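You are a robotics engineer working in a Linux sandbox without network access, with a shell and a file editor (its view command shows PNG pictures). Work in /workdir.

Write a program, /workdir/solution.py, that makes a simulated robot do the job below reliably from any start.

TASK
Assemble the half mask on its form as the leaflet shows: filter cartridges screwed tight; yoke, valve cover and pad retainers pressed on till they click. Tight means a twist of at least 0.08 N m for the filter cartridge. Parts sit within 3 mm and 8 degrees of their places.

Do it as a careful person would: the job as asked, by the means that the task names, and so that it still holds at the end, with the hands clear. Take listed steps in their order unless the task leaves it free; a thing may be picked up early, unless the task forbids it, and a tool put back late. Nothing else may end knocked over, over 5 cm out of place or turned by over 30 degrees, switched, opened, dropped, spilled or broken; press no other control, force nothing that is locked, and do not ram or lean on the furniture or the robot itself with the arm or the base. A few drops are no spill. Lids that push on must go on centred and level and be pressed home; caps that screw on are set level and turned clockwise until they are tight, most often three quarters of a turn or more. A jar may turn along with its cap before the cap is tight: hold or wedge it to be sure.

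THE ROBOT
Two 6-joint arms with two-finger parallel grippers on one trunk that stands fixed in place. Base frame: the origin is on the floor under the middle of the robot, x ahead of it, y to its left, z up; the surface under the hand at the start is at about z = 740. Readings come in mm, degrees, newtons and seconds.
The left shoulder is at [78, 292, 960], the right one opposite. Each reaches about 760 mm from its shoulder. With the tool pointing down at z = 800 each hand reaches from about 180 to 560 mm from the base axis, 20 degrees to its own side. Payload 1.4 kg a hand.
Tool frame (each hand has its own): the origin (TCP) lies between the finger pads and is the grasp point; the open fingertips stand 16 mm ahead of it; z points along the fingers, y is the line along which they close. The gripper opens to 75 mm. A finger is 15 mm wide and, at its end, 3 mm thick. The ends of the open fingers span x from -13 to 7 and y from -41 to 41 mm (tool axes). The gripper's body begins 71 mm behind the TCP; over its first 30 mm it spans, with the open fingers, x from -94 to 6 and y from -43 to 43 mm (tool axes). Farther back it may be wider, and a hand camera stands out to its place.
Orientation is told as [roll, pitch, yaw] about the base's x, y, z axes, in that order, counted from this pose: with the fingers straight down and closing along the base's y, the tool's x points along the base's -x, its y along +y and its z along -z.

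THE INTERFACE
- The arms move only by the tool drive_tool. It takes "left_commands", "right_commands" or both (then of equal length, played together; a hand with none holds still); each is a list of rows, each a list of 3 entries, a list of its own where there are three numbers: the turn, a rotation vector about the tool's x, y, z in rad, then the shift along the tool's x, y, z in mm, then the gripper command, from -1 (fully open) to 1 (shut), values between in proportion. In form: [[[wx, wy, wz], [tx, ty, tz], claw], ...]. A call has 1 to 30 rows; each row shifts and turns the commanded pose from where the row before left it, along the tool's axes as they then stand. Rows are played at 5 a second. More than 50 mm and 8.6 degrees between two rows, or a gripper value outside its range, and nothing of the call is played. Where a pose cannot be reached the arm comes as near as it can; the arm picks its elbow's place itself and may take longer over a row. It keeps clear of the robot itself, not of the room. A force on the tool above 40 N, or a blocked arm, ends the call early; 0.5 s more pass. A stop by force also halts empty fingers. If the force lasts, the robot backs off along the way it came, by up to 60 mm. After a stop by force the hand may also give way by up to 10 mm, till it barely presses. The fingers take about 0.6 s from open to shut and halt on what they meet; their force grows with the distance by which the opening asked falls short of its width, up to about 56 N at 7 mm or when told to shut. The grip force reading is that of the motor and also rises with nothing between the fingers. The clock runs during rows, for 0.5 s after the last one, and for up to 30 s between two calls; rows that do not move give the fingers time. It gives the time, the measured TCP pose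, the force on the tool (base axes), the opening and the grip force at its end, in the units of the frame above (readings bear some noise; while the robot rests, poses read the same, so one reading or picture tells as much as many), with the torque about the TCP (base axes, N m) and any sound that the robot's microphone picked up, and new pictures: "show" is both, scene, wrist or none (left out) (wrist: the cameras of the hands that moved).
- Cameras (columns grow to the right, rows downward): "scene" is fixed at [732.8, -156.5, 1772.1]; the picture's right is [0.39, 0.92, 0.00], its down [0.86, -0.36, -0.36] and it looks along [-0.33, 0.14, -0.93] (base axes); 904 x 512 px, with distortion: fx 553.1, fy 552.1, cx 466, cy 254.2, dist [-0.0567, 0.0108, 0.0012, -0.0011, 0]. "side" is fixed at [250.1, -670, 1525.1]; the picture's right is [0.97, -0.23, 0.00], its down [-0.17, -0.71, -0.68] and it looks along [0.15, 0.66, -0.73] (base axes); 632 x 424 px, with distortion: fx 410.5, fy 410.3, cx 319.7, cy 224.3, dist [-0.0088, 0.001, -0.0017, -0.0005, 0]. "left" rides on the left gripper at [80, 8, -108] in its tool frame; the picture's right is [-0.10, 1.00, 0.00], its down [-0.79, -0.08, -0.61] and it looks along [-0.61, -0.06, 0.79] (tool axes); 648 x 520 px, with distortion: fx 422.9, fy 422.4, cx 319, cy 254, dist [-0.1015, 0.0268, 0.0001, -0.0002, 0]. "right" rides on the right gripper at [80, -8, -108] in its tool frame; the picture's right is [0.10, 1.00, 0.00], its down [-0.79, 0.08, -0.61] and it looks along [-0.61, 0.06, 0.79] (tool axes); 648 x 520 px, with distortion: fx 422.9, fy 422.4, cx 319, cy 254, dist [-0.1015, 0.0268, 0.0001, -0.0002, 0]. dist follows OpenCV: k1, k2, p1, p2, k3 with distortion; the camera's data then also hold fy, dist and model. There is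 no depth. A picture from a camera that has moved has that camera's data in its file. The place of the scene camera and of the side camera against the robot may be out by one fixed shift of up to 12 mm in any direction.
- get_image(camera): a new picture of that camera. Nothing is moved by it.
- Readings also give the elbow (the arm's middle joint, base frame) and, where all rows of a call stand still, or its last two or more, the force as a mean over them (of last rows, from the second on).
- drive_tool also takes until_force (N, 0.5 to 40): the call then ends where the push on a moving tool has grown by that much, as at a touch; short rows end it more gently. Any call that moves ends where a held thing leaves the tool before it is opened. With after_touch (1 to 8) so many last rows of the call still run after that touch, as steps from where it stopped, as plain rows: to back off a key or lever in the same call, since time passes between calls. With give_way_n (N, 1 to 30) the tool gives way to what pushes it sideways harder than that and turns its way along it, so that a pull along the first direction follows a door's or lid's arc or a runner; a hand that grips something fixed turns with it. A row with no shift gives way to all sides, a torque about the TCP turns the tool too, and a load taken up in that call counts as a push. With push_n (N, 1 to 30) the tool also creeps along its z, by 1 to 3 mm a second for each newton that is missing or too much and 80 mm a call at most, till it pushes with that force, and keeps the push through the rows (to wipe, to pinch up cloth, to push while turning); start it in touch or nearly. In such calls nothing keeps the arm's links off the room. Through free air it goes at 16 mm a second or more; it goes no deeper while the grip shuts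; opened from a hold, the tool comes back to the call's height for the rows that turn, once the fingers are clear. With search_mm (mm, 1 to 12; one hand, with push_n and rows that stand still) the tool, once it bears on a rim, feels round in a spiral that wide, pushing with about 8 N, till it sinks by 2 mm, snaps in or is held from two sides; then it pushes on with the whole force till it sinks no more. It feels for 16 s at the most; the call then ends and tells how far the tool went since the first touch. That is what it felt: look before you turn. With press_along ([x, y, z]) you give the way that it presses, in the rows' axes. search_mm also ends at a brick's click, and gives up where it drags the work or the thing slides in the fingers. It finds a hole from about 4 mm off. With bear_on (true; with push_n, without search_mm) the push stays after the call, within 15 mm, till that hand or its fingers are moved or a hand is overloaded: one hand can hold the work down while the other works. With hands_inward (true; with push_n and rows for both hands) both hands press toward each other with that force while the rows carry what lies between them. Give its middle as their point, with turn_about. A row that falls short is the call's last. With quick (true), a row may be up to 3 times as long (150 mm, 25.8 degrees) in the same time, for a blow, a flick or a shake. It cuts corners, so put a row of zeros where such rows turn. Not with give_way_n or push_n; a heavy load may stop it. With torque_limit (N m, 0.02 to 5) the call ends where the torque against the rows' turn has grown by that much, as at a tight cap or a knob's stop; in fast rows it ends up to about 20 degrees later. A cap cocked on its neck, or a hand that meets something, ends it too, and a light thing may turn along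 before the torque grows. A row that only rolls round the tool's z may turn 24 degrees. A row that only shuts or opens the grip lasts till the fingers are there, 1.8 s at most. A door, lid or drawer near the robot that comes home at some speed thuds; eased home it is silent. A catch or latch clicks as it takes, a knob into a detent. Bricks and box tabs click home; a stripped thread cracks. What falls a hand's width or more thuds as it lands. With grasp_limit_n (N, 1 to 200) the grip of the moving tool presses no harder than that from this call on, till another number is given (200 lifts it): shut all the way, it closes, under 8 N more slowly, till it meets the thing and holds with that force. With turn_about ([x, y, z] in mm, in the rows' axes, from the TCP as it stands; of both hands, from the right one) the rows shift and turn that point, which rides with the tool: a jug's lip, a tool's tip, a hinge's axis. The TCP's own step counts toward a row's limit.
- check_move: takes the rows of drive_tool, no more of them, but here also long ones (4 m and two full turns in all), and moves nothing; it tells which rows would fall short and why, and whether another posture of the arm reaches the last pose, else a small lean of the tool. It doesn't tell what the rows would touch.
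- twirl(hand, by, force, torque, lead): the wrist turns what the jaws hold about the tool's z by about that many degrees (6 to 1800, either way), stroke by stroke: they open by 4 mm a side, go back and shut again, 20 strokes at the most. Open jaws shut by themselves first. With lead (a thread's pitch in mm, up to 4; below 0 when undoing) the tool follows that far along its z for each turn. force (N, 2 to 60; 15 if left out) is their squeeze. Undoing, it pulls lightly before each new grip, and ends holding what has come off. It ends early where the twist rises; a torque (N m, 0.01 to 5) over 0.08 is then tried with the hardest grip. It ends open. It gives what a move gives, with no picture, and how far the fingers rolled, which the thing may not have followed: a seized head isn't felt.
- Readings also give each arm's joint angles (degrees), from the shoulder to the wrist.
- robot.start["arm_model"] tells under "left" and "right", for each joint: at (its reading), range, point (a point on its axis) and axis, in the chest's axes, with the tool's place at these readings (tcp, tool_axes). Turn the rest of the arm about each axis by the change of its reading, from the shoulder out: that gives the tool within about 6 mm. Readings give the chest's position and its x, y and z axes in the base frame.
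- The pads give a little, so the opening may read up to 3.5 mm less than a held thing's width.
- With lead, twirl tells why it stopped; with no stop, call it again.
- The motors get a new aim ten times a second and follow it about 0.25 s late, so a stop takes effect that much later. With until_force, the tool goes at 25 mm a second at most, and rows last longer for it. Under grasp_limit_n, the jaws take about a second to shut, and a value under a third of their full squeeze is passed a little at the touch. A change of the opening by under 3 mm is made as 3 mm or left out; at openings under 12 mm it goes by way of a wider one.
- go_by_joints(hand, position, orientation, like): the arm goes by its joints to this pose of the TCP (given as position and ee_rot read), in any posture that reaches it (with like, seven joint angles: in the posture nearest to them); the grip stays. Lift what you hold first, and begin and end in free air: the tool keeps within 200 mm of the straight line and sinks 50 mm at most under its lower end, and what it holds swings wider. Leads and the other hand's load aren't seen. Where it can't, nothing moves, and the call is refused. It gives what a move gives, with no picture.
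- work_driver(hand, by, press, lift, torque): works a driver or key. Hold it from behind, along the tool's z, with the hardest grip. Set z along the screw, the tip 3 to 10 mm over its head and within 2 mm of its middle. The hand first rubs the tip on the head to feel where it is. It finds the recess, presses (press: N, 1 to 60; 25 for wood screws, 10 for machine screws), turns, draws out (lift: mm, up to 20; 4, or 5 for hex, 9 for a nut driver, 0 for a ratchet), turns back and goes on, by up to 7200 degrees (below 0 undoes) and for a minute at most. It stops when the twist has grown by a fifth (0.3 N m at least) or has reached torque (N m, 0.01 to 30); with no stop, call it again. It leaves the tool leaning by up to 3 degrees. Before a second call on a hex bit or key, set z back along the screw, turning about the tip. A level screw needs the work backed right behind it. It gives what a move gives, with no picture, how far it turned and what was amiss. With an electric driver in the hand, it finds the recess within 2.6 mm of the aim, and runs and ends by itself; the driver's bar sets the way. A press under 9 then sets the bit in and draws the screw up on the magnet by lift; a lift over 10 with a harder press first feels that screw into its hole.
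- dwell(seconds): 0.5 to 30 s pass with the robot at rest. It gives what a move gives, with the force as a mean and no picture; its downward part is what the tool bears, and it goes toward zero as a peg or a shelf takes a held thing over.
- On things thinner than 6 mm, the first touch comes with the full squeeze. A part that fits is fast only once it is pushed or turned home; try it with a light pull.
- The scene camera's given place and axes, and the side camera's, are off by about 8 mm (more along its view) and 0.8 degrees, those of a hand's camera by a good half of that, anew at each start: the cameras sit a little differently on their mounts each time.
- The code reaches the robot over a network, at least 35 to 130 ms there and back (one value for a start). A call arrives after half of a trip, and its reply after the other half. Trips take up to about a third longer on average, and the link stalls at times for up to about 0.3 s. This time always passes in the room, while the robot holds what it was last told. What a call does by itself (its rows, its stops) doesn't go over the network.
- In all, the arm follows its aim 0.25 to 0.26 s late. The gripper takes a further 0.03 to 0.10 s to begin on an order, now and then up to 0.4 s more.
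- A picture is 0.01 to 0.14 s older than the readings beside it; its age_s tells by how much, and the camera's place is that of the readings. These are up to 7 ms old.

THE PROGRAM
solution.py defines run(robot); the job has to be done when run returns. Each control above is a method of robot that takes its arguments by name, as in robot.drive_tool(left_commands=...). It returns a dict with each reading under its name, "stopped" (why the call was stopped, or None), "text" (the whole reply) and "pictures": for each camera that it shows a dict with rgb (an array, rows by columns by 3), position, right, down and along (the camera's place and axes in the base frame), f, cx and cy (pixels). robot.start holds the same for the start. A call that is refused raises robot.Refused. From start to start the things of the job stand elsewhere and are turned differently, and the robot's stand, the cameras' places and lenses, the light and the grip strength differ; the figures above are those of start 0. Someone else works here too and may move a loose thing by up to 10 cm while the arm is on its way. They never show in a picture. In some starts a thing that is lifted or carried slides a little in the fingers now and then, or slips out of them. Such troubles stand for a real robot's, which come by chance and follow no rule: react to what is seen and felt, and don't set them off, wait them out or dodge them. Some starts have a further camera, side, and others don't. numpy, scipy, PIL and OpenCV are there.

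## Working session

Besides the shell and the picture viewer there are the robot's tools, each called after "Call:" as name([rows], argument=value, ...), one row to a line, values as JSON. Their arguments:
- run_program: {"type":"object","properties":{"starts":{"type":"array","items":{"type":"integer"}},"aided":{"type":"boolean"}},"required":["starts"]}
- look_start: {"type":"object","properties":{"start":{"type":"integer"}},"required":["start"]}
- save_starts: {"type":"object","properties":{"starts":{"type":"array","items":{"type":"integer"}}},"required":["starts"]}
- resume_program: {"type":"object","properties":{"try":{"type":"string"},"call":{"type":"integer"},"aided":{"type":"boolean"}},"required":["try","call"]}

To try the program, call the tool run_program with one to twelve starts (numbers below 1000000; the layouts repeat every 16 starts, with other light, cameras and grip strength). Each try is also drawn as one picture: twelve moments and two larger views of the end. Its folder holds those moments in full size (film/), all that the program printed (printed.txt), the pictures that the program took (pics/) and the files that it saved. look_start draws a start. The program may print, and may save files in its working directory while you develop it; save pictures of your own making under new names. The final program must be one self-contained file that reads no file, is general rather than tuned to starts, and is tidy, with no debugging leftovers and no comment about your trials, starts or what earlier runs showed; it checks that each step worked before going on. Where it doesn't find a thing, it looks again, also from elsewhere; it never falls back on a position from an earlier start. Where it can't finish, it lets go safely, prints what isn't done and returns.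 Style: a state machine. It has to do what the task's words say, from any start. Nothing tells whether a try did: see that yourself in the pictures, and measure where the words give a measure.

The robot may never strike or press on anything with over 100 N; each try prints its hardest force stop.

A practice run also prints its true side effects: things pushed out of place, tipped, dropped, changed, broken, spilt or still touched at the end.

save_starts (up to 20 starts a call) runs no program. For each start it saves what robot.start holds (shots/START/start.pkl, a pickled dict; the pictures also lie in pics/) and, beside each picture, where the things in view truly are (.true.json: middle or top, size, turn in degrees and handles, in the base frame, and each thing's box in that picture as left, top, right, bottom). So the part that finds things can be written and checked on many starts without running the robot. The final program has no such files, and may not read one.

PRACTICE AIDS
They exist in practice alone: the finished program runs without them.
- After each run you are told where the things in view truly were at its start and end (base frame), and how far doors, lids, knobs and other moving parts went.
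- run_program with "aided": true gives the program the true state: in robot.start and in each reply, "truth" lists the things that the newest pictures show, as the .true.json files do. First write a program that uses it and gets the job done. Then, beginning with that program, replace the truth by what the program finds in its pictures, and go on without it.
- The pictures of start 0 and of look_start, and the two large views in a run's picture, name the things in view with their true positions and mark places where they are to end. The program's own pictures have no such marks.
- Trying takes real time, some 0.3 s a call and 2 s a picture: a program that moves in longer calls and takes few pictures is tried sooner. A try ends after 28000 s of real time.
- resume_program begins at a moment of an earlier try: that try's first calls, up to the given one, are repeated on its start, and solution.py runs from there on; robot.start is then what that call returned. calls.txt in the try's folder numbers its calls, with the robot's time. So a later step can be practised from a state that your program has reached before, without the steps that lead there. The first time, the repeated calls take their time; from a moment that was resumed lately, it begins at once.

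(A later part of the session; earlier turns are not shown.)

```bash
cd /workdir/dev; cat src/s30_fit.py src/s40_kinematics.py src/s50_map.py
```

```text
# ---------------------------------------------------------------- pictures and model fitting

class Picture:
    """One picture with its camera; `pose` is the camera's given place in the base frame."""

    def __init__(self, data):
        self.rgb = cv2.GaussianBlur(data["rgb"].astype(np.float32), (0, 0), 0.6)
        self.focal = np.array([data["f"], data.get("fy", data["f"])], float)
        self.centre = np.array([data["cx"], data["cy"]], float)
        self.dist = np.array(data.get("dist", np.zeros(5)), float)
        self.pose = pose(data["position"], nearest_rotation(np.array([data["right"], data["down"], data["along"]], float).T))
        self.size = np.array(self.rgb.shape[1::-1])
        self.blocked = np.zeros(self.rgb.shape[:2], np.uint8)
        self.tool = None

    def project(self, points):
        """Pixels of points in the camera's frame."""
        k1, k2, p1, p2, k3 = self.dist
        x, y = (np.clip(points[..., i] / np.maximum(points[..., 2], 1.0), -3, 3) for i in (0, 1))
        r2 = x * x + y * y
        bend = np.minimum(r2, 1.5)
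        radial = 1 + bend * (k1 + bend * (k2 + bend * k3))
        u = x * radial + 2 * p1 * x * y + p2 * (r2 + 2 * x * x)
        v = y * radial + 2 * p2 * x * y + p1 * (r2 + 2 * y * y)
        return np.stack([u, v], -1) * self.focal + self.centre

    def rays(self, pixels):
        matrix = np.array([[self.focal[0], 0, self.centre[0]], [0, self.focal[1], self.centre[1]], [0, 0, 1]])
        flat = cv2.undistortPoints(np.array(pixels, float).reshape(-1, 1, 2), matrix, self.dist)[:, 0]
        return np.c_[flat, np.ones(len(flat))]

    def sample(self, pixels, image=None):
        pixels = pixels.astype(np.float32)
        return cv2.remap(self.rgb if image is None else image, pixels[..., 0], pixels[..., 1],
                         cv2.INTER_LINEAR, borderMode=cv2.BORDER_REPLICATE)

    def mask_hand(self, eye, width):
        """Mark what the hand covers; `eye` is the camera's pose in the tool frame."""
        self.tool, patches = eye, [[(6.5, y, z) for y, z in ((-75, -62), (75, -62), (75, -105), (-75, -105))]]
        for side in (-1, 1):
            corners = finger_corners(width, side)
            patches += [corners[[0, 1, 2, 3, 4, 8]], corners[4:], corners[:8]]
        for corners in patches:
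            border = np.concatenate([np.linspace(a, b, 8) for a, b in zip(corners, np.roll(corners, -1, 0))])
            cv2.fillPoly(self.blocked, [np.rint(self.project(apply(inv(eye), border))).astype(np.int32)], 1)
        self.blocked = cv2.dilate(self.blocked, np.ones((7, 7), np.uint8))

    def shows(self, points):
        """Which points (camera frame) lie in the picture and are not behind the hand."""
        pixels = self.project(points)
        inside = ((pixels > 3) & (pixels < self.size - 4)).all(-1) & (points[..., 2] > 20)
        u, v = np.moveaxis(np.clip(pixels, 0, self.size - 1).astype(int), -1, 0)
        in_front = self.tool is not None and apply(self.tool, points)[..., 0] > TIP[0] + 3
        return inside & ((self.blocked[v, u] == 0) | in_front)


class Outline:
    """The edge points of a shape at pose T (camera frame) that a picture should show."""

    def __init__(self, picture, shape, T, hiders=(), most=900):
        points, normals, hues, weights, tags = shape.seen_from(inv(T)[:3, 3])
        seen = apply(T, points)
        pixels = picture.project(seen)
        keep = picture.shows(seen)
        for other, place in hiders:
            back = inv(place)
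            keep[keep] = ~other.hides(apply(back, seen[keep]), back[:3, 3], np.arange(1.0, 150, 2.0))
        keep = np.flatnonzero(keep)
        keep = keep[np.linspace(0, len(keep) - 1, min(most, len(keep))).astype(int)]
        self.points, self.pixels, self.hues, self.weights, self.tags = (v[keep] for v in (points, pixels, hues, weights, tags))
        seen, normals = seen[keep], normals[keep] @ T[:3, :3].T
        along = unit(picture.project(seen + 0.1 * unit(np.cross(normals, seen))) - self.pixels)
        across = along[:, ::-1] * (1, -1)
        self.across = across * np.sign((across * (picture.project(seen + 0.1 * normals) - self.pixels)).sum(1))[:, None]
        self.along = along


def contrast(slope, level, hues):
    """Edge strength (about 0 to 1) from colour slopes across an edge and the local brightness."""
    weights = HUE_WEIGHTS[hues].reshape((len(hues),) + (1,) * (slope.ndim - 2) + (3,))
    plain = 0.5 * np.sqrt((slope ** 2).mean(-1))
    strength = np.where(weights.any(-1), (slope * weights).sum(-1), plain)
    return strength, np.clip(np.tanh(strength / (0.06 * (level + 25))), 0, 1)


def edge_candidates(picture, outline, reach, count=4):
    """For each outline point the best few edges across it: offsets (px) and strengths."""
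    steps = np.arange(-reach - 1, reach + 1.01, 0.5)
    line = outline.pixels[:, None] + outline.across[:, None] * steps[:, None]
    colour = sum(picture.sample(line + outline.along[:, None] * t) for t in (-1.3, 0, 1.3)) / 3
    level = ndimage.uniform_filter1d(colour.mean(-1), 9, axis=1)[:, 1:-1]
    raw, strength = contrast(colour[:, 2:] - colour[:, :-2], level, outline.hues)
    before, here, after = raw[:, :-2], raw[:, 1:-1], raw[:, 2:]
    strength = strength[:, 1:-1] * ((here > before) & (here >= after))
    offsets = steps[2:-2] + 0.25 * (after - before) / np.maximum(2 * here - before - after, 1e-3) * (strength > 0)
    best = np.argsort(-strength * np.exp(-0.5 * (offsets / reach) ** 2), axis=1)[:, :count]
    return np.take_along_axis(offsets, best, 1), np.take_along_axis(strength, best, 1)


def best_shift(picture, outline, reach):
    """The picture shift (px) that lays an outline best on the edges, and its score."""
    stride = 2 if reach > 12 else 1
    smooth = cv2.GaussianBlur(picture.rgb, (0, 0), 0.6 * stride)
    slopes = np.dstack([cv2.Sobel(smooth, cv2.CV_32F, *d, scale=1 / 8) for d in ((1, 0), (0, 1))] + [smooth.mean(-1)])
    slopes[picture.blocked > 0, :6] = 0
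    grid = np.arange(-reach, reach + 1, stride)
    shifts = np.stack(np.meshgrid(grid, grid), -1).reshape(-1, 2)
    pick = np.linspace(0, len(outline.pixels) - 1, min(260, len(outline.pixels))).astype(int)
    u, v = np.moveaxis(np.clip(np.rint(outline.pixels[pick, None]).astype(int) + shifts, 0, picture.size - 1), -1, 0)
    local, across = slopes[v, u], outline.across[pick, None, :].astype(np.float32)
    slope = local[..., :3] * across[..., :1] + local[..., 3:6] * across[..., 1:]
    sideways = np.abs(local[..., :3] * across[..., 1:] - local[..., 3:6] * across[..., :1]).mean(-1)
    straight = 1 / (1 + (2 * sideways / (np.abs(slope).mean(-1) + 0.5)) ** 2)
    weights = outline.weights[pick] * np.where(outline.hues[pick] > 0, 1.0, 0.5)
    scores = weights @ (contrast(slope, local[..., 6], outline.hues[pick])[1] * straight) / weights.sum()
    scores *= 1 - 0.1 * (shifts ** 2).sum(1) / reach ** 2
    return shifts[scores.argmax()], scores.max()


def spread(T, shift=(0, 0, 0), turn=(0, 0, 0), camera_shift=0.0, camera_turn=0.0):
    """Covariance of a pose T (camera frame): its own play (mm, degrees, own axes) and the camera's."""
    own = np.kron(np.eye(2), T[:3, :3]) * np.r_[np.multiply(turn, np.ones(3)) * DEG, np.multiply(shift, np.ones(3))]
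    camera = np.block([[np.eye(3) * camera_turn * DEG, np.zeros((3, 3))],
                       [-skew(T[:3, 3]) * camera_turn * DEG, np.eye(3) * camera_shift]])
    return own @ own.T + camera @ camera.T + np.diag([1e-8] * 3 + [1e-4] * 3)


def difference(T, T0):
    return np.r_[rotvec(T[:3, :3] @ T0[:3, :3].T), T[:3, 3] - T0[:3, 3]]


def stepped(T, step):
    return pose(T[:3, 3] + step[3:], rot(step[:3]) @ T[:3, :3])


def pixel_jacobian(picture, T, points):
    seen = apply(T, points)
    flat = np.stack([picture.project(seen + 0.05 * e) - picture.project(seen - 0.05 * e) for e in np.eye(3)], -1) * 10
    return np.concatenate([np.cross((seen - T[:3, 3])[:, None], flat), flat], -1)


class Fit:
    """A shape laid on a picture: pose T in the camera's frame, its covariance, and how well it fits."""

    def __init__(self, picture, shape, guess, covariance, search=0, hiders=(), start=None, reaches=(7, 4, 3)):
        self.T, self.covariance, self.score, self.count = guess if start is None else start, covariance, 0.0, 0
        prior = np.linalg.inv(covariance)
        if search:
            outline = Outline(picture, shape, self.T, hiders)
            if len(outline.points) < 12:
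                return
            shift, _ = best_shift(picture, outline, search)
            J = pixel_jacobian(picture, self.T, outline.points).reshape(-1, 6)
            weight = 2.0 / len(outline.points)
            self.T = stepped(self.T, np.linalg.solve(weight * J.T @ J + prior, weight * J.T @ np.tile(shift, len(J) // 2)))
        for reach in reaches:
            outline = Outline(picture, shape, self.T, hiders)
            if len(outline.points) < 12:
                self.score = 0.0
                return
            offsets, strengths = edge_candidates(picture, outline, reach)
            J = (pixel_jacobian(picture, self.T, outline.points) * outline.across[..., None]).sum(1)
            error, step = difference(self.T, guess), np.zeros(6)
            for width in np.geomspace(reach * 0.45, max(0.6, reach * 0.2), 7):
                miss = offsets - (J @ step)[:, None]
                belief = strengths ** 2 * np.exp(-0.5 * (miss / width) ** 2)
                belief /= belief.sum(1, keepdims=True) + 0.06
                weight = outline.weights * belief.sum(1) / (6 * width ** 2)
                pull = outline.weights * (belief * miss).sum(1) / (6 * width ** 2)
                information = (J.T * weight) @ J + prior
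                step += np.linalg.solve(information, J.T @ pull - prior @ (error + step))
            self.T = stepped(self.T, step)
        miss = offsets - (J @ step)[:, None]
        self.hits = (np.minimum(strengths * 2.5, 1) * np.exp(-0.5 * (miss / 0.9) ** 2)).max(1)
        self.outline, self.count = outline, len(self.hits)
        self.score = float(np.average(self.hits, weights=outline.weights))
        self.covariance = np.linalg.inv(information)
        self.surprise = float(np.sqrt((error + step) @ prior @ (error + step)))



# ---------------------------------------------------------------- arm geometry

LIMITS = np.array([[-148, 173], [-88, 118], [31, 175], [-88, 88], [2, 178], [-118, 118]], float)
UPPER_ARM, FOREARM, ELBOW_OFFSET, WRIST, HAND, TCP_OFFSET = 264.0, 245.0, 60.0, 73.9, 166.4, 44.0


def waist(hand):
    return np.array([60.0, 300.0 * SIDE[hand], 960.0])


def chain(hand, q):
    """Tool pose at joint angles q (degrees), with each joint's axis and a point on it."""
    s, (a, b, c, d, e, f) = SIDE[hand], np.multiply(q, DEG)
    out, normal = np.array([np.cos(a), -s * np.sin(a), 0]), np.array([s * np.sin(a), np.cos(a), 0])

    def link(angle):
        return out * np.sin(angle) + Z * np.cos(angle)

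    shoulder = waist(hand) + 20 * out
    elbow = shoulder + UPPER_ARM * link(b)
    wrist = elbow + FOREARM * link(b + c) + ELBOW_OFFSET * link(b + c - np.pi / 2)
    ahead, back = link(b + c + d), link(b + c + d + np.pi / 2)
    palm = wrist + WRIST * ahead
    z = ahead * np.sin(e) - s * normal * np.cos(e)
    x = back * np.cos(f) - s * np.cross(z, back) * np.sin(f)
    T = pose(palm + HAND * z + TCP_OFFSET * x, np.c_[x, np.cross(z, x), z])
    return T, np.array([-s * Z, normal, normal, normal, -s * back, -s * z]), np.array([waist(hand), shoulder, elbow, wrist, palm, palm])


def joints_for(hand, T):
    """Joint angles for tool poses (any leading shape); NaN where the arm is too short."""
    s, x, z = SIDE[hand], T[..., :3, 0], T[..., :3, 2]
    palm = T[..., :3, 3] - TCP_OFFSET * x - HAND * z - waist(hand)
    bearing = np.arctan2(palm[..., 1], palm[..., 0])
    out = np.stack([np.cos(bearing), np.sin(bearing), 0 * bearing], -1)
    tilt = np.arctan2((z * out).sum(-1), -z[..., 2])
    sideways = np.arcsin(np.clip(z[..., 1] * out[..., 0] - z[..., 0] * out[..., 1], -1, 1))
    r, h = np.hypot(palm[..., 0], palm[..., 1]) - WRIST * np.sin(tilt) - 20, palm[..., 2] + WRIST * np.cos(tilt)
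    lower = np.hypot(FOREARM, ELBOW_OFFSET)
    cosine = (r * r + h * h - UPPER_ARM ** 2 - lower ** 2) / (2 * UPPER_ARM * lower)
    bend = np.where(cosine < 1, np.arccos(np.clip(cosine, -1, 1)), np.nan)
    shoulder = np.arctan2(r, h) - np.arctan2(lower * np.sin(bend), UPPER_ARM + lower * np.cos(bend))
    elbow = bend + np.arctan2(ELBOW_OFFSET, FOREARM)
    back = -out * np.cos(tilt)[..., None] - Z * np.sin(tilt)[..., None]
    roll = np.arctan2((np.cross(back, x) * z).sum(-1), (back * x).sum(-1))
    return np.stack([-s * bearing, shoulder, elbow, np.pi - tilt - shoulder - elbow, np.pi / 2 + s * sideways, -s * roll], -1) / DEG


def slack(q):
    """Degrees to the nearest joint limit; negative where a pose is out of reach."""
    return np.nan_to_num(np.minimum(q - LIMITS[:, 0], LIMITS[:, 1] - q), nan=-99).min(-1)


# ---------------------------------------------------------------- what is known about the room and the arms

class Map:
    """A Kalman filter over the arms' joint offsets, the table's height and the places of standing things."""

    OFFSETS = {"left": slice(0, 6), "right": slice(6, 12)}
    SAG = np.array([0, 0.12, 0.04, 1.0, 0.8, 0]) / 100
    PLAY = np.array([0.2, 0.14, 0.14, 0.2, 0.2, 0.25])

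    def __init__(self):
        self.state = np.r_[np.tile([0, -1.0, 0, -0.2, 0, 0], 2), 740.0]
        self.cover = np.diag(np.r_[np.tile([1.0, 1.2, 1.3, 1.8, 1.6, 2.2], 2), 2.5] ** 2)

    @property
    def table(self):
        return self.state[12]

    def joint_error(self, hand, q):
        """True minus read joint angles: fixed offsets, and the sag under the hand's weight."""
        T, axes, points = chain(hand, q)
        levers = (axes * np.cross(apply(T, (-35, 0, -120)) - points, -Z)).sum(1)
        return self.state[self.OFFSETS[hand]] + self.SAG * levers

    def add(self):
        """Room for one more thing: x, y, height over the table, yaw."""
        self.state, self.cover = np.pad(self.state, (0, 4)), np.pad(self.cover, (0, 4))
        return slice(len(self.state) - 4, len(self.state))

    def put(self, slot, T, doubt):
        self.state[slot] = (*T[:2, 3], T[2, 3] - self.table, yaw_of(T))
        self.cover[slot], self.cover[:, slot] = 0, 0
        self.cover[slot, slot] = np.diag(np.square(doubt))

    def place(self, slot):
        x, y, lift, yaw = self.state[slot]
        return upright((x, y, self.table + lift), yaw)

    def predict(self, view, slot):
        """A thing's pose in a hand camera's frame, its covariance, and its slopes against the state."""
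        tool, axes, points = chain(view.hand, view.q + self.joint_error(view.hand, view.q))
        back, place = inv(tool @ view.tool), self.place(slot)
        R, T = back[:3, :3], back @ place
        H = np.zeros((6, len(self.state)))
        joints = -DEG * np.vstack([R @ axes.T, R @ np.cross(axes, place[:3, 3] - points).T])
        H[:, self.OFFSETS[view.hand]] = joints
        H[3:, 12] = R @ Z
        H[:, slot] = np.block([[np.zeros((3, 3)), DEG * R[:, 2:]], [R, np.zeros((3, 1))]])
        noise = (joints * self.PLAY) @ (joints * self.PLAY).T + spread(T, 0.3, (0.2, 0.2, 0.1), 0.5, 0.15)
        return T, H @ self.cover @ H.T + noise, H

    def learn(self, view, slot, fit):
        T, S, H = self.predict(view, slot)
        gain = self.cover @ H.T @ np.linalg.inv(S)
        self.state += gain @ difference(fit.T, T)
        self.cover -= gain @ (S - fit.covariance) @ gain.T
```

```bash
cd /workdir/dev; cat src/s55_things.py src/s60_arm.py src/s70_bench.py
```

```text
# ---------------------------------------------------------------- things, grips and obstacles

def raised(T, height):
    return moved(T, Z * height)


def leaning(azimuth, tilt):
    """Tool axes that point `tilt` degrees off the vertical toward `azimuth` and close level."""
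    return rot(Z * azimuth * DEG) @ rot(-Y * tilt * DEG) @ DOWN


class Kind:
    """A sort of part. `holds` are (x, y, width, azimuths, cost); the fingertips go `level` mm over its foot."""

    TILTS = np.arange(-25, 59, 3.0)
    AROUND = np.arange(-180, 180, 7.5)

    def __init__(self, name, shape, radius, height, width=0.0, level=0.0, squeeze=20.0, period=0.0, holds=None, lumps=None):
        self.name, self.shape, self.radius, self.height = name, shape, radius, height
        self.level, self.squeeze, self.period = level, squeeze, period
        self.lumps = np.array(lumps or [(0, 0, 0, 0, radius, height)], float)
        self.grips, self.tilts, self.widths, self.costs = map(np.array, zip(*[
            (self.grip(x, y, azimuth, tilt), tilt, span, cost(azimuth))
            for x, y, span, azimuths, cost in holds or [(0, 0, width, self.AROUND, lambda azimuth: 0)]
            for azimuth in azimuths for tilt in self.TILTS]))

    def grip(self, x, y, azimuth, tilt):
        """The tool's pose in the part's frame, with the fingers' lowest corner just short of (x, y)."""
        R = leaning(azimuth, tilt)
        corner = TIP if tilt >= 0 else TIP - 13.4 * X
        short = np.clip((45 - tilt) / 10, 0, 5) if tilt >= 0 else -4.0
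        return pose((x, y, self.level) - R @ corner - short * rot(Z * azimuth * DEG)[:, 0], R)


def port_hold(x, y):
    """Fingers on a port bear the facepiece best where they close along the line to its middle."""
    return x, y, 30.7, Kind.AROUND, lambda azimuth: 10 * abs(np.cos(np.arctan2(y, x) - azimuth * DEG)) ** 2


FORM = Kind("form", form_shape(), 128, 46, period=360, lumps=[(0, 0, *PLATE[:2], 0, 10), (-8, 0, 0, 0, 54, 46), (20, 0, 0, 0, 42, 46)])
FACEPIECE = Kind("facepiece", facepiece_shape(), 67, 67, level=60.3, squeeze=45, period=360,
                 holds=[port_hold(*at) for at in PORTS.values()],
                 lumps=[(-8, 0, 0, 0, 60, 42), (20, 0, 0, 0, 47, 42), (-8, 0, 0, 0, 50, 56), (18, 0, 0, 0, 40, 56), (*LUG, 3.3, 7.7, 0, 62)]
                 + [(*at, 0, 0, radius, top) for at in PORTS.values() for radius, top in ((19, 58.6), (15.4, 67))])
YOKE = Kind("yoke", yoke_shape(), 47, 12, level=3.5, squeeze=35, period=180, lumps=[(0, 0, 46, 10, 0, 12)],
            holds=[(x * end, 0, width, (90 + 90 * end,), lambda azimuth, cost=cost: cost)
                   for end in (-1, 1) for x, width, cost in ((0, 14.7, 0), (24, 11.5, 4), (41, 19.8, 9))])
OUTLET = Kind("outlet valve", valve_shape("orange"), 10.5, 16, width=9, level=6, squeeze=20)
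INLET = Kind("inlet valve", valve_shape("yellow"), 10.5, 16, width=9, level=6, squeeze=20)
COVER = Kind("valve cover", can_shape(19, 24.9, 0.3, "dark", (15.3,)), 19, 25, width=38, level=11, squeeze=25)
CARTRIDGE = Kind("cartridge", cartridge_shape(), 29, 36, width=57.5, level=20, squeeze=25)
PAD = Kind("dust pad", can_shape(22, 9.8, 0.4, "grey"), 22, 10, width=44, level=4.5, squeeze=10)
RETAINER = Kind("retainer", can_shape(29.5, 13.4, 0.2, "blue", (26.25, 13.7, 12.0)), 29.5, 13.5, width=59, level=4, squeeze=20)


class Thing:
    """One part: where it stands, and whether it is loose, held or mounted."""

    def __init__(self, kind, room, T, doubt):
        self.kind, self.room, self.slot = kind, room, room.add()
        self.stands(T, doubt)

    def stands(self, T, doubt, lift=0.3, state="loose"):
        self.state = state
        self.room.put(self.slot, T if self.kind.period else pose(T[:3, 3]), (doubt, doubt, lift, 0.6 * doubt * bool(self.kind.period)))

    @property
    def place(self):
        return self.room.place(self.slot)

    def lumps(self):
        """Rounded boxes that stand for this thing: x, y, yaw, half length, half width, radius, top."""
        T, lumps = self.place, self.kind.lumps
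        middles = apply(T, np.c_[lumps[:, :2], lumps[:, 5]])
        return np.c_[middles[:, :2], np.full(len(lumps), yaw_of(T)), lumps[:, 2:5], middles[:, 2]]


def hand_points(hand, width):
    """Spheres (x, y, z, radius) on the hand's outside, in the tool frame."""
    points = []
    for side in (-1, 1):
        c = finger_corners(width, side)
        for a, b, n in ((4, 8, 6), (3, 2, 4), (2, 1, 4), (4, 5, 3), (5, 6, 8)):
            points += [(*p, 0) for p in np.linspace(c[a], c[b], n)]
        points += [(x, side * y, z, 3) for x in (4, -44, -91) for y, z in ((max(width / 2 + 22, 40), -65), (45, -98))]
    points += [(x, y, -68, 3) for x in (4, -91) for y in (-20, 0, 20)]
    points += [(-44, 0, z, 38) for z in (-125, -166, -205)]
    points += [(x, 8 * SIDE[hand], -112, radius) for x, radius in ((20, 8), (40, 8), (60, 8), (83, 17))]
    return np.array(points, float)


def clearances(points, lumps):
    """Distance from spheres (any leading shape, by 4) to the nearest of the lumps."""
    x, y, yaw, length, breadth, radius, top = lumps.T.astype(np.float32)
    points = points.astype(np.float32)
    dx, dy, cos, sin = points[..., :1] - x, points[..., 1:2] - y, np.cos(yaw * DEG), np.sin(yaw * DEG)
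    aside = np.hypot(np.maximum(np.abs(dx * cos + dy * sin) - length, 0), np.maximum(np.abs(dy * cos - dx * sin) - breadth, 0)) - radius
    above = points[..., 2:3] - top
    distance = np.where((aside > 0) & (above > 0), np.hypot(aside, above), np.maximum(aside, above))
    return distance.min(-1) - points[..., 3]


def carried(poses, points):
    """Spheres given in the tool frame, at each of the tool's poses."""
    centres = points[:, :3] @ np.swapaxes(poses[..., :3, :3], -1, -2) + poses[..., None, :3, 3]
    return np.concatenate([centres, np.broadcast_to(points[:, 3:], centres.shape[:-1] + (1,))], -1)


# ---------------------------------------------------------------- moving an arm

class Trouble(Exception):
    """A step did not work out."""


def eased(n):
    """n shares from just above 0 up to 1, slow at both ends."""
    t = np.arange(1, n + 1) / n
    return t - 0.6 * np.sin(2 * np.pi * t) / (2 * np.pi)


def between(A, B, share):
    return pose(A[:3, 3] + share * (B[:3, 3] - A[:3, 3]), A[:3, :3] @ rot(share * rotvec(A[:3, :3].T @ B[:3, :3])))


def apart(A, B):
    """Distance (mm) and angle (degrees) between two poses."""
    return np.linalg.norm(A[:3, 3] - B[:3, 3]), np.linalg.norm(rotvec(A[:3, :3].T @ B[:3, :3])) / DEG


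class Arm:
    """One arm, moved in true poses: joint offsets and friction are made up for here."""

    def __init__(self, robot, readings, room, hand):
        self.robot, self.readings, self.room, self.hand = robot, readings, room, hand
        self.aim, self.claw = self.read, -1.0
        self.friction = np.outer((1, -1), (0.22, 0.4, 0.25, 0.25, 0.25, 0.25))
        self.eye, self.eye_doubt = camera_mount(hand), spread(inv(camera_mount(hand)), 0, 0, 5.0, 0.3)
        self.reply, self.drift = {}, np.eye(4)
        self.load, self.in_hand = None, np.eye(4)

    def reading(self, name):
        return self.readings[f"{self.hand}_{name}"]

    @property
    def read(self):
        return pose(self.reading("position"), Rotation.from_euler("xyz", self.reading("ee_rot"), degrees=True).as_matrix() @ DOWN)

    @property
    def q(self):
        """The true joint angles."""
        q = joints_for(self.hand, self.read)
        return q + self.room.joint_error(self.hand, q)

    @property
    def tool(self):
        return chain(self.hand, self.q)[0]

    @property
    def width(self):
        return self.reading("grip_width")

    def call(self, control, **arguments):
        self.reply = getattr(self.robot, control)(**arguments)
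        self.readings.update(self.reply)
        return self.reply

    def play(self, aims, **options):
        """Send aims (in the motors' own terms) as rows; gives the reason of an early stop, if any."""
        rows = []
        for aim in aims:
            distance, angle = apart(self.aim, aim)
            count = int(max(distance / 48, angle / 8.3)) + 1
            for T in [between(self.aim, aim, (k + 1) / count) for k in range(count)]:
                step, self.aim = inv(self.aim) @ T, T
                rows.append([rotvec(step).tolist(), step[:3, 3].tolist(), float(self.claw)])
        for first in range(0, len(rows), 30):
            reply = self.call("drive_tool", **{self.hand + "_commands": rows[first:first + 30]}, **options)
            stop = reply["stopped"] or next((key for key in reply if "out of reach" in key), None)
            if stop:
                self.aim = self.read
                return stop
        return None

    def follow(self, path, **options):
        """Follow true joint angles, leading each joint by its friction."""
        now = joints_for(self.hand, self.read)
        lead, run, aims = joints_for(self.hand, self.aim) - now, np.zeros(6), []
        for q in path:
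            wanted = q - self.room.joint_error(self.hand, q - self.room.joint_error(self.hand, q))
            step = np.where(np.abs(wanted - now) > 0.025, wanted - now, 0)
            lead = np.where(step > 0, self.friction[0], np.where(step < 0, self.friction[1], lead))
            run, now = np.where(step * run < 0, step, run + step), now + step
            aims.append(chain(self.hand, now + lead)[0])
        stop = self.play(aims + aims[-1:], **options)
        if not stop and not options:
            lead = joints_for(self.hand, self.aim) - joints_for(self.hand, self.read)
            for row, moved_that_way in zip(self.friction, (run > 0.5, run < -0.5)):
                row += 0.3 * np.clip(lead - row, -0.3, 0.3) * moved_that_way
        return stop

    def seen_tool(self):
        """The tool's pose as corrected by the latest picture."""
        return self.drift @ self.tool

    def load_points(self):
        """Spheres round the held thing, in the tool frame."""
        if not self.load:
            return np.zeros((0, 4))
        x, y, length, breadth, radius, _ = self.load.kind.lumps[0]
        ring = [(x + (length + radius) * np.cos(a), y + (breadth + radius) * np.sin(a), 0) for a in np.arange(12) * np.pi / 6]
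        return np.c_[apply(self.in_hand, ring), np.zeros(12)]

    def line(self, start, end, speed):
        """Joint angles along the straight way between two poses, about `speed` mm a row apart."""
        distance, angle = apart(start, end)
        return joints_for(self.hand, np.array([between(start, end, s) for s in eased(int(max(distance, 6 * angle) / speed * 1.3) + 1)]))

    def move(self, T, speed=15.0, **options):
        path = self.line(self.tool, inv(self.drift) @ T, speed)
        if np.isnan(path).any():
            raise Trouble("a pose is out of reach")
        return self.follow(path, **options)

    def settle(self, T, within=0.6, tries=4):
        for _ in range(tries):
            self.move(T)
            if max(apart(self.seen_tool(), T)) < within:
                break

    def grip(self, width, **options):
        """Set the opening (mm) without moving the arm."""
        self.claw = float(np.clip(1 - 2 * width / 75.5, -1, 1))
        return self.play([self.aim] * 3, **options)

    def view(self):
        """A new picture from this hand, with the joint readings that belong to it."""
        picture = Picture(self.robot.get_image(camera=self.hand)["pictures"][self.hand])
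        picture.hand, picture.q = self.hand, joints_for(self.hand, picture.pose @ inv(camera_mount(self.hand)))
        if self.width > 60 and np.trace(self.eye_doubt[3:, 3:]) > 0.02:
            self.find_eye(picture)
        picture.mask_hand(self.eye, self.width)
        return picture

    def find_eye(self, picture):
        """Place the camera on the hand by the outline of the open fingers."""
        unknown = np.trace(self.eye_doubt[3:, 3:]) > 9
        fit = Fit(picture, fingers_shape(self.hand, self.width), inv(self.eye), self.eye_doubt,
                  search=56 * unknown, reaches=(20, 12, 7, 4, 3) if unknown else (4, 3))
        if fit.score > 0.7:
            self.eye, self.eye_doubt = inv(fit.T), fit.covariance
        return fit


# ---------------------------------------------------------------- looking, reaching and carrying

class Bench:
    """The two arms at the table, with everything that is known to stand on it."""

    STAND = (0, 0, 0, 168, 435, 0, 858)
    CRUISE = 82.0

    def __init__(self, robot):
        self.robot, self.room = robot, Map()
        readings = dict(robot.start)
        self.arms = {hand: Arm(robot, readings, self.room, hand) for hand in SIDE}
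        self.things, self.clutter = [], [self.STAND]

    # ---- free space

    def lumps(self, without=()):
        return np.vstack([self.clutter] + [t.lumps() for t in self.things if t.state != "held" and t not in without])

    def room_for(self, arm, poses, width, without=(), load=None):
        """Clearance (mm) of the hand, and of what it holds, at each pose. The fingertips may come down to the table."""
        points = hand_points(arm.hand, width)
        spheres = carried(poses, points if load is None else np.vstack([points, load]))
        lumps = self.lumps(without)
        middle, size = poses[:, :2, 3].mean(0), np.ptp(poses[:, :2, 3], axis=0).max() + 260
        lumps = lumps[np.hypot(*(lumps[:, :2] - middle).T) < size + np.hypot(*lumps[:, 3:5].T) + lumps[:, 5]]
        gaps = np.concatenate([clearances(part, lumps).min(-1) for part in np.array_split(spheres, len(poses) // 150 + 1)])
        upper = points[:, 2] < -30
        return np.minimum(gaps, (spheres[:, :len(points)][:, upper, 2] - points[upper, 3]).min(-1) - self.room.table)

    def comfort(self, arm, poses, width, without=(), rise=30.0):
        """How well an arm takes each pose and comes down to it; below zero where it cannot."""
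        offsets = self.room.state[Map.OFFSETS[arm.hand]]
        above = poses.copy()
        above[:, 2, 3] += rise
        q = joints_for(arm.hand, poses)
        free = np.minimum(slack(q - offsets), slack(joints_for(arm.hand, above) - offsets) + 1.5) - 2
        score, fit = np.full(len(poses), -99.0), free > 0
        if fit.any():
            gap = np.minimum(self.room_for(arm, poses[fit], width, without), self.room_for(arm, above[fit], width, without)) - 3
            least = np.minimum(free[fit], gap * 1.5)
            score[fit] = np.where(least > 0, 1 + 14 * np.tanh(least / 14) + 4 * np.exp(-(q[fit, 5] / 60) ** 2), -99)
        return score

    def travel(self, arm, T, without=(), speed=40.0):
        """Go to a pose by rising, swinging over at a safe height and coming down."""
        start, load = arm.tool, arm.load_points()
        points = np.vstack([hand_points(arm.hand, arm.width), load])
        offsets = self.room.state[Map.OFFSETS[arm.hand]]

        def via(end, height, inward):
            spheres = carried(end, points)
            lift = max(0.0, self.room.table + height - (spheres[:, 2] - spheres[:, 3]).min())
            out = unit((end[:3, 3] - waist(arm.hand)) * (1, 1, 0))
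            options = [turned(moved(end, Z * lift - out * inward * k), np.cross(out, Z) * lean * DEG, end[:3, 3] + Z * lift)
                       for k, lean in ((1, 0), (1, 15), (1, 30)) ] + [moved(end, Z * lift - out * d) for d in (15, 30, 60, 100)]
            return next((V for V in options if slack(joints_for(arm.hand, V) - offsets) > 0.5), None)

        best = (-1e9, None)
        for height, inward in itertools.product((self.CRUISE, 125, 160, 200), (0, -40, 50)):
            first, last = via(start, height, inward), via(T, height, inward)
            if first is None or last is None:
                continue
            qa, qb = joints_for(arm.hand, first), joints_for(arm.hand, last)
            swing_over = qa + (qb - qa) * eased(int(max(apart(first, last)[0], 5 * np.abs(qb - qa).max()) / speed * 1.3) + 1)[:, None]
            legs = [arm.line(start, first, 25), swing_over, arm.line(last, T, 25)]
            path = np.vstack(legs)
            if np.isnan(path).any() or slack(path - offsets).min() < min(0, slack(arm.q - offsets)):
                continue
            poses = np.array([chain(arm.hand, q)[0] for q in path])
            gaps = self.room_for(arm, poses, arm.width, without, load)
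            ends = self.room_for(arm, np.array([start, T]), arm.width, without, load)
            wanted = np.minimum(22, np.minimum(*[gap - 2 + 0.15 * np.linalg.norm(poses[:, :3, 3] - end[:3, 3], axis=1)
                                                 for gap, end in zip(ends, (start, T))]))
            over = carried(poses[len(legs[0]):][:len(swing_over)], points)
            margin = min((gaps - wanted).min(), (over[..., 2] - over[..., 3]).min() - self.room.table - self.CRUISE + 10)
            best = max(best, (margin, path), key=lambda option: option[0])
            if margin >= 0:
                break
        if best[0] < -8:
            raise Trouble("no free way there")
        stop = arm.follow(best[1])
        if stop:
            raise Trouble(f"the arm was stopped: {stop}")

    def park(self, arm):
        T = pose((290, 400 * SIDE[arm.hand], 960), leaning(20 * SIDE[arm.hand], 20))
        if apart(arm.tool, T)[0] > 25:
            self.travel(arm, T)

    def use(self, hand):
        """The arm of that hand, with the other one out of its way."""
        self.park(next(arm for arm in self.arms.values() if arm.hand != hand))
        return self.arms[hand]

    # ---- sight

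    def hiders(self, view, arm, thing, T):
        """Other things that may stand between the camera and a thing at T (camera frame)."""
        back = inv(arm.seen_tool() @ view.tool)
        others = [(t.kind, back @ t.place) for t in self.things if t is not thing and t.state != "held"]
        if arm.load and arm.load is not thing:
            others.append((arm.load.kind, inv(view.tool) @ arm.in_hand))

        def in_the_way(kind, place):
            (a, ra), (b, rb) = [(apply(P, Z * k.height / 2), np.hypot(k.radius, k.height / 2)) for k, P in ((kind, place), (thing.kind, T))]
            da, db = np.linalg.norm(a), np.linalg.norm(b)
            return da - ra < db + rb and np.arccos(np.clip(a @ b / da / db, -1, 1)) < ra / da + rb / db

        return [(kind.shape, place) for kind, place in others if in_the_way(kind, place)]

    def see(self, arm, view, thing, least=0.6):
        """Fit a standing thing in a hand's picture. A good fit corrects the map and the arm's drift."""
        T, S, _ = self.room.predict(view, thing.slot)
        reach = int(min(70, 3 * np.sqrt(S[3, 3] + S[4, 4]) * view.focal[0] / max(T[2, 3], 60)))
        fit = Fit(view, thing.kind.shape, T, S, search=max(reach, 6), hiders=self.hiders(view, arm, thing, T))
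        if fit.score < least or fit.count < 20 or fit.surprise > 6:
            return None
        self.room.learn(view, thing.slot, fit)
        arm.drift = thing.place @ inv(fit.T) @ inv(chain(arm.hand, view.q + self.room.joint_error(arm.hand, view.q))[0] @ view.tool)
        return fit

    def see_load(self, arm, view, shift=1.0, turn=1.5):
        """Fit the held thing, which tells how it lies in the hand."""
        T, kind = inv(view.tool) @ arm.in_hand, arm.load.kind
        for loosen in (1, 3):
            S = spread(T, shift * loosen, np.multiply((1, 1, bool(kind.period)), turn * loosen))
            fit = Fit(view, kind.shape, T, S, search=int(8 * shift * loosen), hiders=self.hiders(view, arm, arm.load, T))
            if fit.score > 0.55 and fit.count >= 15:
                arm.in_hand = view.tool @ fit.T
                return fit
        return None

    # ---- taking up

    def opening(self, width):
        return min(75.0, width + 23)

    def takes(self, arm, kind, place, without):
        """The comfort of each of a kind's grips with the part at `place`."""
        score = np.zeros(len(kind.grips))
        for width in np.unique(kind.widths):
            some = kind.widths == width
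            score[some] = self.comfort(arm, place @ kind.grips[some], self.opening(width), without)
        return score

    def pick(self, arm, thing, index):
        kind, grip, width = thing.kind, thing.kind.grips[index], thing.kind.widths[index]
        arm.grip(self.opening(width), grasp_limit_n=kind.squeeze)
        over = kind.height - kind.level
        for rise in (over + 60, over + 40, over + 25):
            if slack(joints_for(arm.hand, raised(thing.place @ grip, rise)) - self.room.state[Map.OFFSETS[arm.hand]]) > 1:
                break
        self.travel(arm, raised(thing.place @ grip, rise))
        for height in (over + 9, 0):
            if not self.see(arm, arm.view(), thing):
                raise Trouble(f"the {kind.name} is not where it was")
            arm.settle(raised(thing.place @ grip, height + 1), within=1.5)
        for _ in range(3):
            if not self.see(arm, arm.view(), thing) or apart(arm.seen_tool(), thing.place @ grip)[0] < 1.2:
                break
            arm.settle(thing.place @ grip, within=0.8)
        arm.in_hand = inv(arm.seen_tool()) @ thing.place
        arm.grip(0, grasp_limit_n=kind.squeeze)
        arm.in_hand[1, 3] = inv(grip)[1, 3]
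        arm.load, thing.state = thing, "held"
        arm.move(raised(arm.seen_tool(), 25), speed=8)
        return self.see_load(arm, arm.view())
```

```bash
cd /workdir/dev; cat dbg.py x0.py x1.py dv2.py build.sh mont.py; ls ../runs ../runs/011_start0; cat ../runs/011_start0/calls.txt
```

```text
# ---- debugging hooks (development only)
import pickle, time
np.set_printoptions(suppress=True, precision=2, linewidth=200)
DBG = dict(n=0, view=None, im=None, log=open('log.txt', 'w'), t0=time.time(), keep=True)
def log(*a):
    print(*a, file=DBG['log']); DBG['log'].flush()
def _flush():
    if DBG['im'] is not None: cv2.imwrite('v%03d.jpg' % (DBG['n'] - 1), DBG['im'][::-1, ::-1, ::-1], [1, 88])
_view = Arm.view
def view_(self):
    raw = {}
    get = self.robot.get_image
    class R:
        def get_image(s, **k):
            raw.update(get(**k)); return raw
    robot, self.robot = self.robot, R()
    try: v = _view(self)
    finally: self.robot = robot
    DBG['truth'] = raw.get('truth')
    v.n = DBG['n']; DBG['n'] += 1; DBG['view'] = v
    DBG['im'] = cv2.resize((255 * (v.rgb / 255).clip(0, 1) ** .7).astype(np.uint8), None, fx=2, fy=2, interpolation=cv2.INTER_CUBIC); _flush()
    if DBG['keep']: pickle.dump(dict(data=raw['pictures'][self.hand], eye=self.eye, width=self.width, hand=self.hand, truth=raw.get('truth'), in_hand=self.in_hand, load=self.load and self.load.kind.name, tool=self.seen_tool()), open('v%03d.pkl' % v.n, 'wb'))
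    return v
Arm.view = view_
_fit = Fit.__init__
def fit_(self, picture, shape, *a, **k):
    _fit(self, picture, shape, *a, **k)
    if picture is DBG['view'] and self.count:
        for q, h in zip(self.outline.pixels, self.hits):
            cv2.circle(DBG['im'], tuple(np.rint((q * 2 + .5) * 4).astype(int)), 4, (0, 255, 0) if h > .5 else (255, 0, 0), -1, cv2.LINE_AA, 2)
        _flush()
    DBG['fit'] = self
Fit.__init__ = fit_
def fs(): f = DBG['fit']; return 'score %.2f n %d surprise %.1f sd %s' % (f.score, f.count, getattr(f, 'surprise', 0), np.sqrt(np.diag(f.covariance))[3:])
_see = Bench.see
def see_(self, arm, view, thing, *a, **k):
    r = _see(self, arm, view, thing, *a, **k)
    log('  v%03d see' % view.n, thing.kind.name, 'OK' if r else 'FAIL', fs(), 'at', thing.place[:3, 3], '%.1f' % yaw_of(thing.place), 'drift', arm.seen_tool()[:3, 3] - arm.tool[:3, 3]); return r
Bench.see = see_
_sl = Bench.see_load
def sl_(self, arm, view, *a, **k):
    old = arm.in_hand.copy(); r = _sl(self, arm, view, *a, **k)
    log('  v%03d load' % view.n, arm.load.kind.name, 'OK' if r else 'FAIL', fs(), 'moved', arm.in_hand[:3, 3] - old[:3, 3], rotvec(arm.in_hand @ inv(old)) / DEG, 'w %.1f' % arm.width); return r
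Bench.see_load = sl_
_call = Arm.call
def call_(self, control, **a):
    r = _call(self, control, **a); DBG['calls'] = DBG.get('calls', 0) + 1
    extra = {k: v for k, v in r.items() if k not in ('pictures', 'text', 'truth', 't', 'stopped') and not k.startswith(('left_', 'right_', 'chest', 'left joints', 'right joints'))}
    if extra: log('  t=%.0f reply' % r['t'], extra)
    return r
Arm.call = call_
def truth(name, near=None):
    T = [t for t in DBG.get('truth') or [] if name in t['name']]
    if near is not None: T = sorted(T, key=lambda t: np.linalg.norm(np.array(t['centre'][:2]) - near[:2]))[:1]
    return [(t['centre'], t['yaw'], t['tilt'], t['foot_top_z']) for t in T]

FORMS = {0:(554,-22),1:(532,-112),2:(546,-124),3:(550,-127),4:(535,-17),5:(554,180),6:(554,-118),7:(549,-170),8:(539,1),9:(533,-123),10:(562,-86),11:(579,-159),12:(529,-10),13:(559,-76),14:(554,80),15:(552,-23)}
FACES = [(0, 589, 153), (1, 506, 289), (2, 633, 300), (3, 572, 56), (4, 514, 200), (5, 326, 177), (6, 584, 98), (7, 614, 17), (8, 717, 336), (9, 576, 127), (10, 548, 155), (11, 697, 179), (12, 552, 253), (13, 603, 138), (14, 381, 169), (15, 318, -46)]
NAMES = {'mask facepiece': FACEPIECE, 'strap yoke': YOKE, 'outlet valve': OUTLET, 'inlet valve': INLET, 'valve cover': COVER, 'filter cartridge': CARTRIDGE, 'dust pad': PAD, 'pad retainer': RETAINER}
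def aided_bench(robot, cls=None):
    b = (cls or Bench)(robot)
    for t in robot.start['truth']:
        if t['name'] not in NAMES: continue
        k = NAMES[t['name']]
        if any(np.linalg.norm(o.place[:2, 3] - t['centre'][:2]) < 3 for o in b.things): continue
        b.things.append(Thing(k, b.room, upright((*t['centre'][:2], 740), t['yaw'] + 90 * (k is FACEPIECE)), 6))
    f = [t for t in b.things if t.kind is FACEPIECE][0].place
    s = min(FACES, key=lambda a: np.hypot(a[1] - f[0, 3], a[2] - f[1, 3]))[0]
    b.things.append(Thing(FORM, b.room, upright((*FORMS[s], 740)), 15))
    b.clutter += [(700 + 12 * i + 100, 30, 0, 100, 400, 0, 740 + 21.6 * (i + 1)) for i in range(12)]
    return b
def of(b, kind): return [t for t in b.things if t.kind is kind]
def survey(b):
    form = of(b, FORM)[0]
    for h in ('right', 'left'):
        a = b.use(h); c = form.place[:3, 3]; out = unit((c - waist(h)) * (1, 1, 0)); az = np.arctan2(out[1], out[0]) / DEG
        for daz, tilt, back, z in ((0, 10, 110, 130), (-30, 0, 150, 150), (30, 20, 120, 115)):
            R = leaning(az + daz, tilt); T = pose(c - rot(Z * daz * DEG) @ out * back + Z * z, R)
            if slack(joints_for(h, T)) < 3: continue
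            b.travel(a, T); v = a.view()
            for t in sorted(b.things, key=lambda t: -t.kind.radius):
                if v.shows(apply(inv(v.pose), t.place[:3, 3])[None])[0]: b.see(a, v, t)
        log(h, 'eye', a.eye[:3, 3], 'offsets', b.room.state[:13], np.sqrt(np.diag(b.room.cover))[:13])
def run(robot):
    b = aided_bench(robot); survey(b)
    face, form = of(b, FACEPIECE)[0], of(b, FORM)[0]
    goal = raised(form.place, 10)
    best = max(((np.minimum(b.takes(a, FACEPIECE, face.place, [face]), b.takes(a, FACEPIECE, goal, [face, form])) - FACEPIECE.costs - .1*np.abs(FACEPIECE.tilts), a) for a in b.arms.values()), key=lambda s: s[0].max())
    i = best[0].argmax(); a = b.use(best[1].hand); log('grip', a.hand, best[0].max(), FACEPIECE.tilts[i], FACEPIECE.costs[i], FACEPIECE.grips[i][:3,3])
    b.pick(a, face, i); log(truth('face'))
    def at(h): return raised(form.place, 10 + h) @ inv(a.in_hand)
    b.travel(a, at(60))
    for h in (42, 38, 20, 8, 3, 0, -3, -6):
        v = a.view(); b.see(a, v, form); b.see_load(a, v)
        E = inv(form.place) @ a.seen_tool() @ a.in_hand
        log('rel', E[:3,3], rotvec(E)/DEG, truth('face'), a.reading('force'))
        a.move(at(h), speed=6)
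    a.grip(48); a.load=None; face.stands(raised(form.place,10), 2, 2, 'mounted')
    a.move(raised(a.seen_tool(), 30)); v = a.view(); b.see(a, v, form); b.see(a, v, face); log(truth('face'), form.place[:3,3], yaw_of(form.place))
import glob,pickle,json,os,sys,time
for f in sorted(glob.glob('/workdir/dev/src/s*.py')): exec(compile(open(f).read(), f, 'exec'))
from mont import mont, snaps
np.set_printoptions(suppress=True, precision=2, linewidth=220)
def plot(series,out,W=900,H=260,cols=2):
    ims=[]
    for name,ys in series:
        im=np.full((H,W,3),255,np.uint8); lo=min(np.min(y) for y in ys); hi=max(np.max(y) for y in ys)+1e-9
        for y,c in zip(ys,((0,0,255),(255,0,0),(0,150,0),(0,0,0))):
            p=np.c_[np.arange(len(y))*(W-20)/len(y)+10,H-10-(np.array(y)-lo)/(hi-lo)*(H-30)].astype(np.int32); cv2.polylines(im,[p],False,c,1,cv2.LINE_AA)
            for q in p: cv2.circle(im,tuple(q),2,c,-1)
        cv2.putText(im,'%s  %.2f..%.2f'%(name,lo,hi),(5,15),0,.5,(0,0,0),1); ims.append(im)
    mont(ims,cols,out)
#!/bin/bash
# usage: build.sh extra.py ...   (concatenates src + extras)
cd /workdir/dev; cat src/s*.py "$@" > ../solution.py; python -c "import ast;ast.parse(open('/workdir/solution.py').read())"
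import sys,pickle,glob,cv2,numpy as np
def mont(ims,cols,out,scale=1.0,labels=None):
    ims=[cv2.resize(i,None,fx=scale,fy=scale,interpolation=cv2.INTER_CUBIC if scale>1 else cv2.INTER_AREA) if scale!=1 else i.copy() for i in ims]
    H=max(i.shape[0] for i in ims);W=max(i.shape[1] for i in ims)
    rows=(len(ims)+cols-1)//cols
    M=np.zeros((rows*H,cols*W,3),np.uint8)
    for k,i in enumerate(ims):
        i=np.ascontiguousarray(i)
        if labels is not None: cv2.putText(i,str(labels[k]),(4,16),0,.55,(255,255,0),2)
        M[k//cols*H:k//cols*H+i.shape[0],k%cols*W:k%cols*W+i.shape[1]]=i
    cv2.imwrite(out,M[:,:,::-1])
def snaps(d):
    return [pickle.load(open(f,'rb')) for f in sorted(glob.glob(d+'/**/snap_*.pkl',recursive=True))]
../runs:
002_start1
003_start0
004_start0
005_start0
006_start0
007_start0
008_start14
008_start15
008_start5
008_start7
009_start0
010_start1
011_start0

../runs/011_start0:
calls.txt
film
film.png
log.txt
pics
printed.txt
solution.py
v000.jpg
v000.pkl
v001.jpg
v001.pkl
v002.jpg
v002.pkl
v003.jpg
v003.pkl
v004.jpg
v004.pkl
v005.jpg
v005.pkl
v006.jpg
v006.pkl
v007.jpg
v007.pkl
v008.jpg
v008.pkl
v009.jpg
v009.pkl
v010.jpg
v010.pkl
v011.jpg
v011.pkl
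v012.jpg
v012.pkl
v013.jpg
v013.pkl
v014.jpg
v014.pkl
v015.jpg
v015.pkl
v016.jpg
v016.pkl
v017.jpg
v017.pkl
v018.jpg
v018.pkl
v019.jpg
v019.pkl
1 3.6 s drive_tool
2 6.5 s drive_tool
3 6.5 s get_image
4 10.1 s drive_tool
5 10.2 s get_image
6 14.4 s drive_tool
7 14.5 s get_image
8 19.4 s drive_tool
9 24.0 s drive_tool
10 24.1 s get_image
11 27.9 s drive_tool
12 28.0 s get_image
13 32.8 s drive_tool
14 32.9 s get_image
15 35.4 s drive_tool
16 38.4 s drive_tool
17 38.4 s get_image
18 40.5 s drive_tool
19 40.6 s get_image
20 42.0 s drive_tool
21 42.1 s get_image
22 43.4 s drive_tool
23 43.5 s get_image
24 45.5 s drive_tool
25 47.3 s drive_tool
26 47.4 s get_image
27 50.6 s drive_tool
28 50.7 s get_image
29 52.6 s drive_tool
30 52.7 s get_image
31 54.2 s drive_tool
32 54.3 s get_image
33 56.0 s drive_tool
34 56.1 s get_image
35 57.8 s drive_tool
36 57.9 s get_image
37 59.2 s drive_tool
38 59.2 s get_image
39 60.6 s drive_tool
40 60.6 s get_image
41 62.0 s drive_tool
42 62.0 s get_image
43 63.5 s drive_tool
44 65.4 s drive_tool
45 66.8 s drive_tool
46 66.8 s get_image
```

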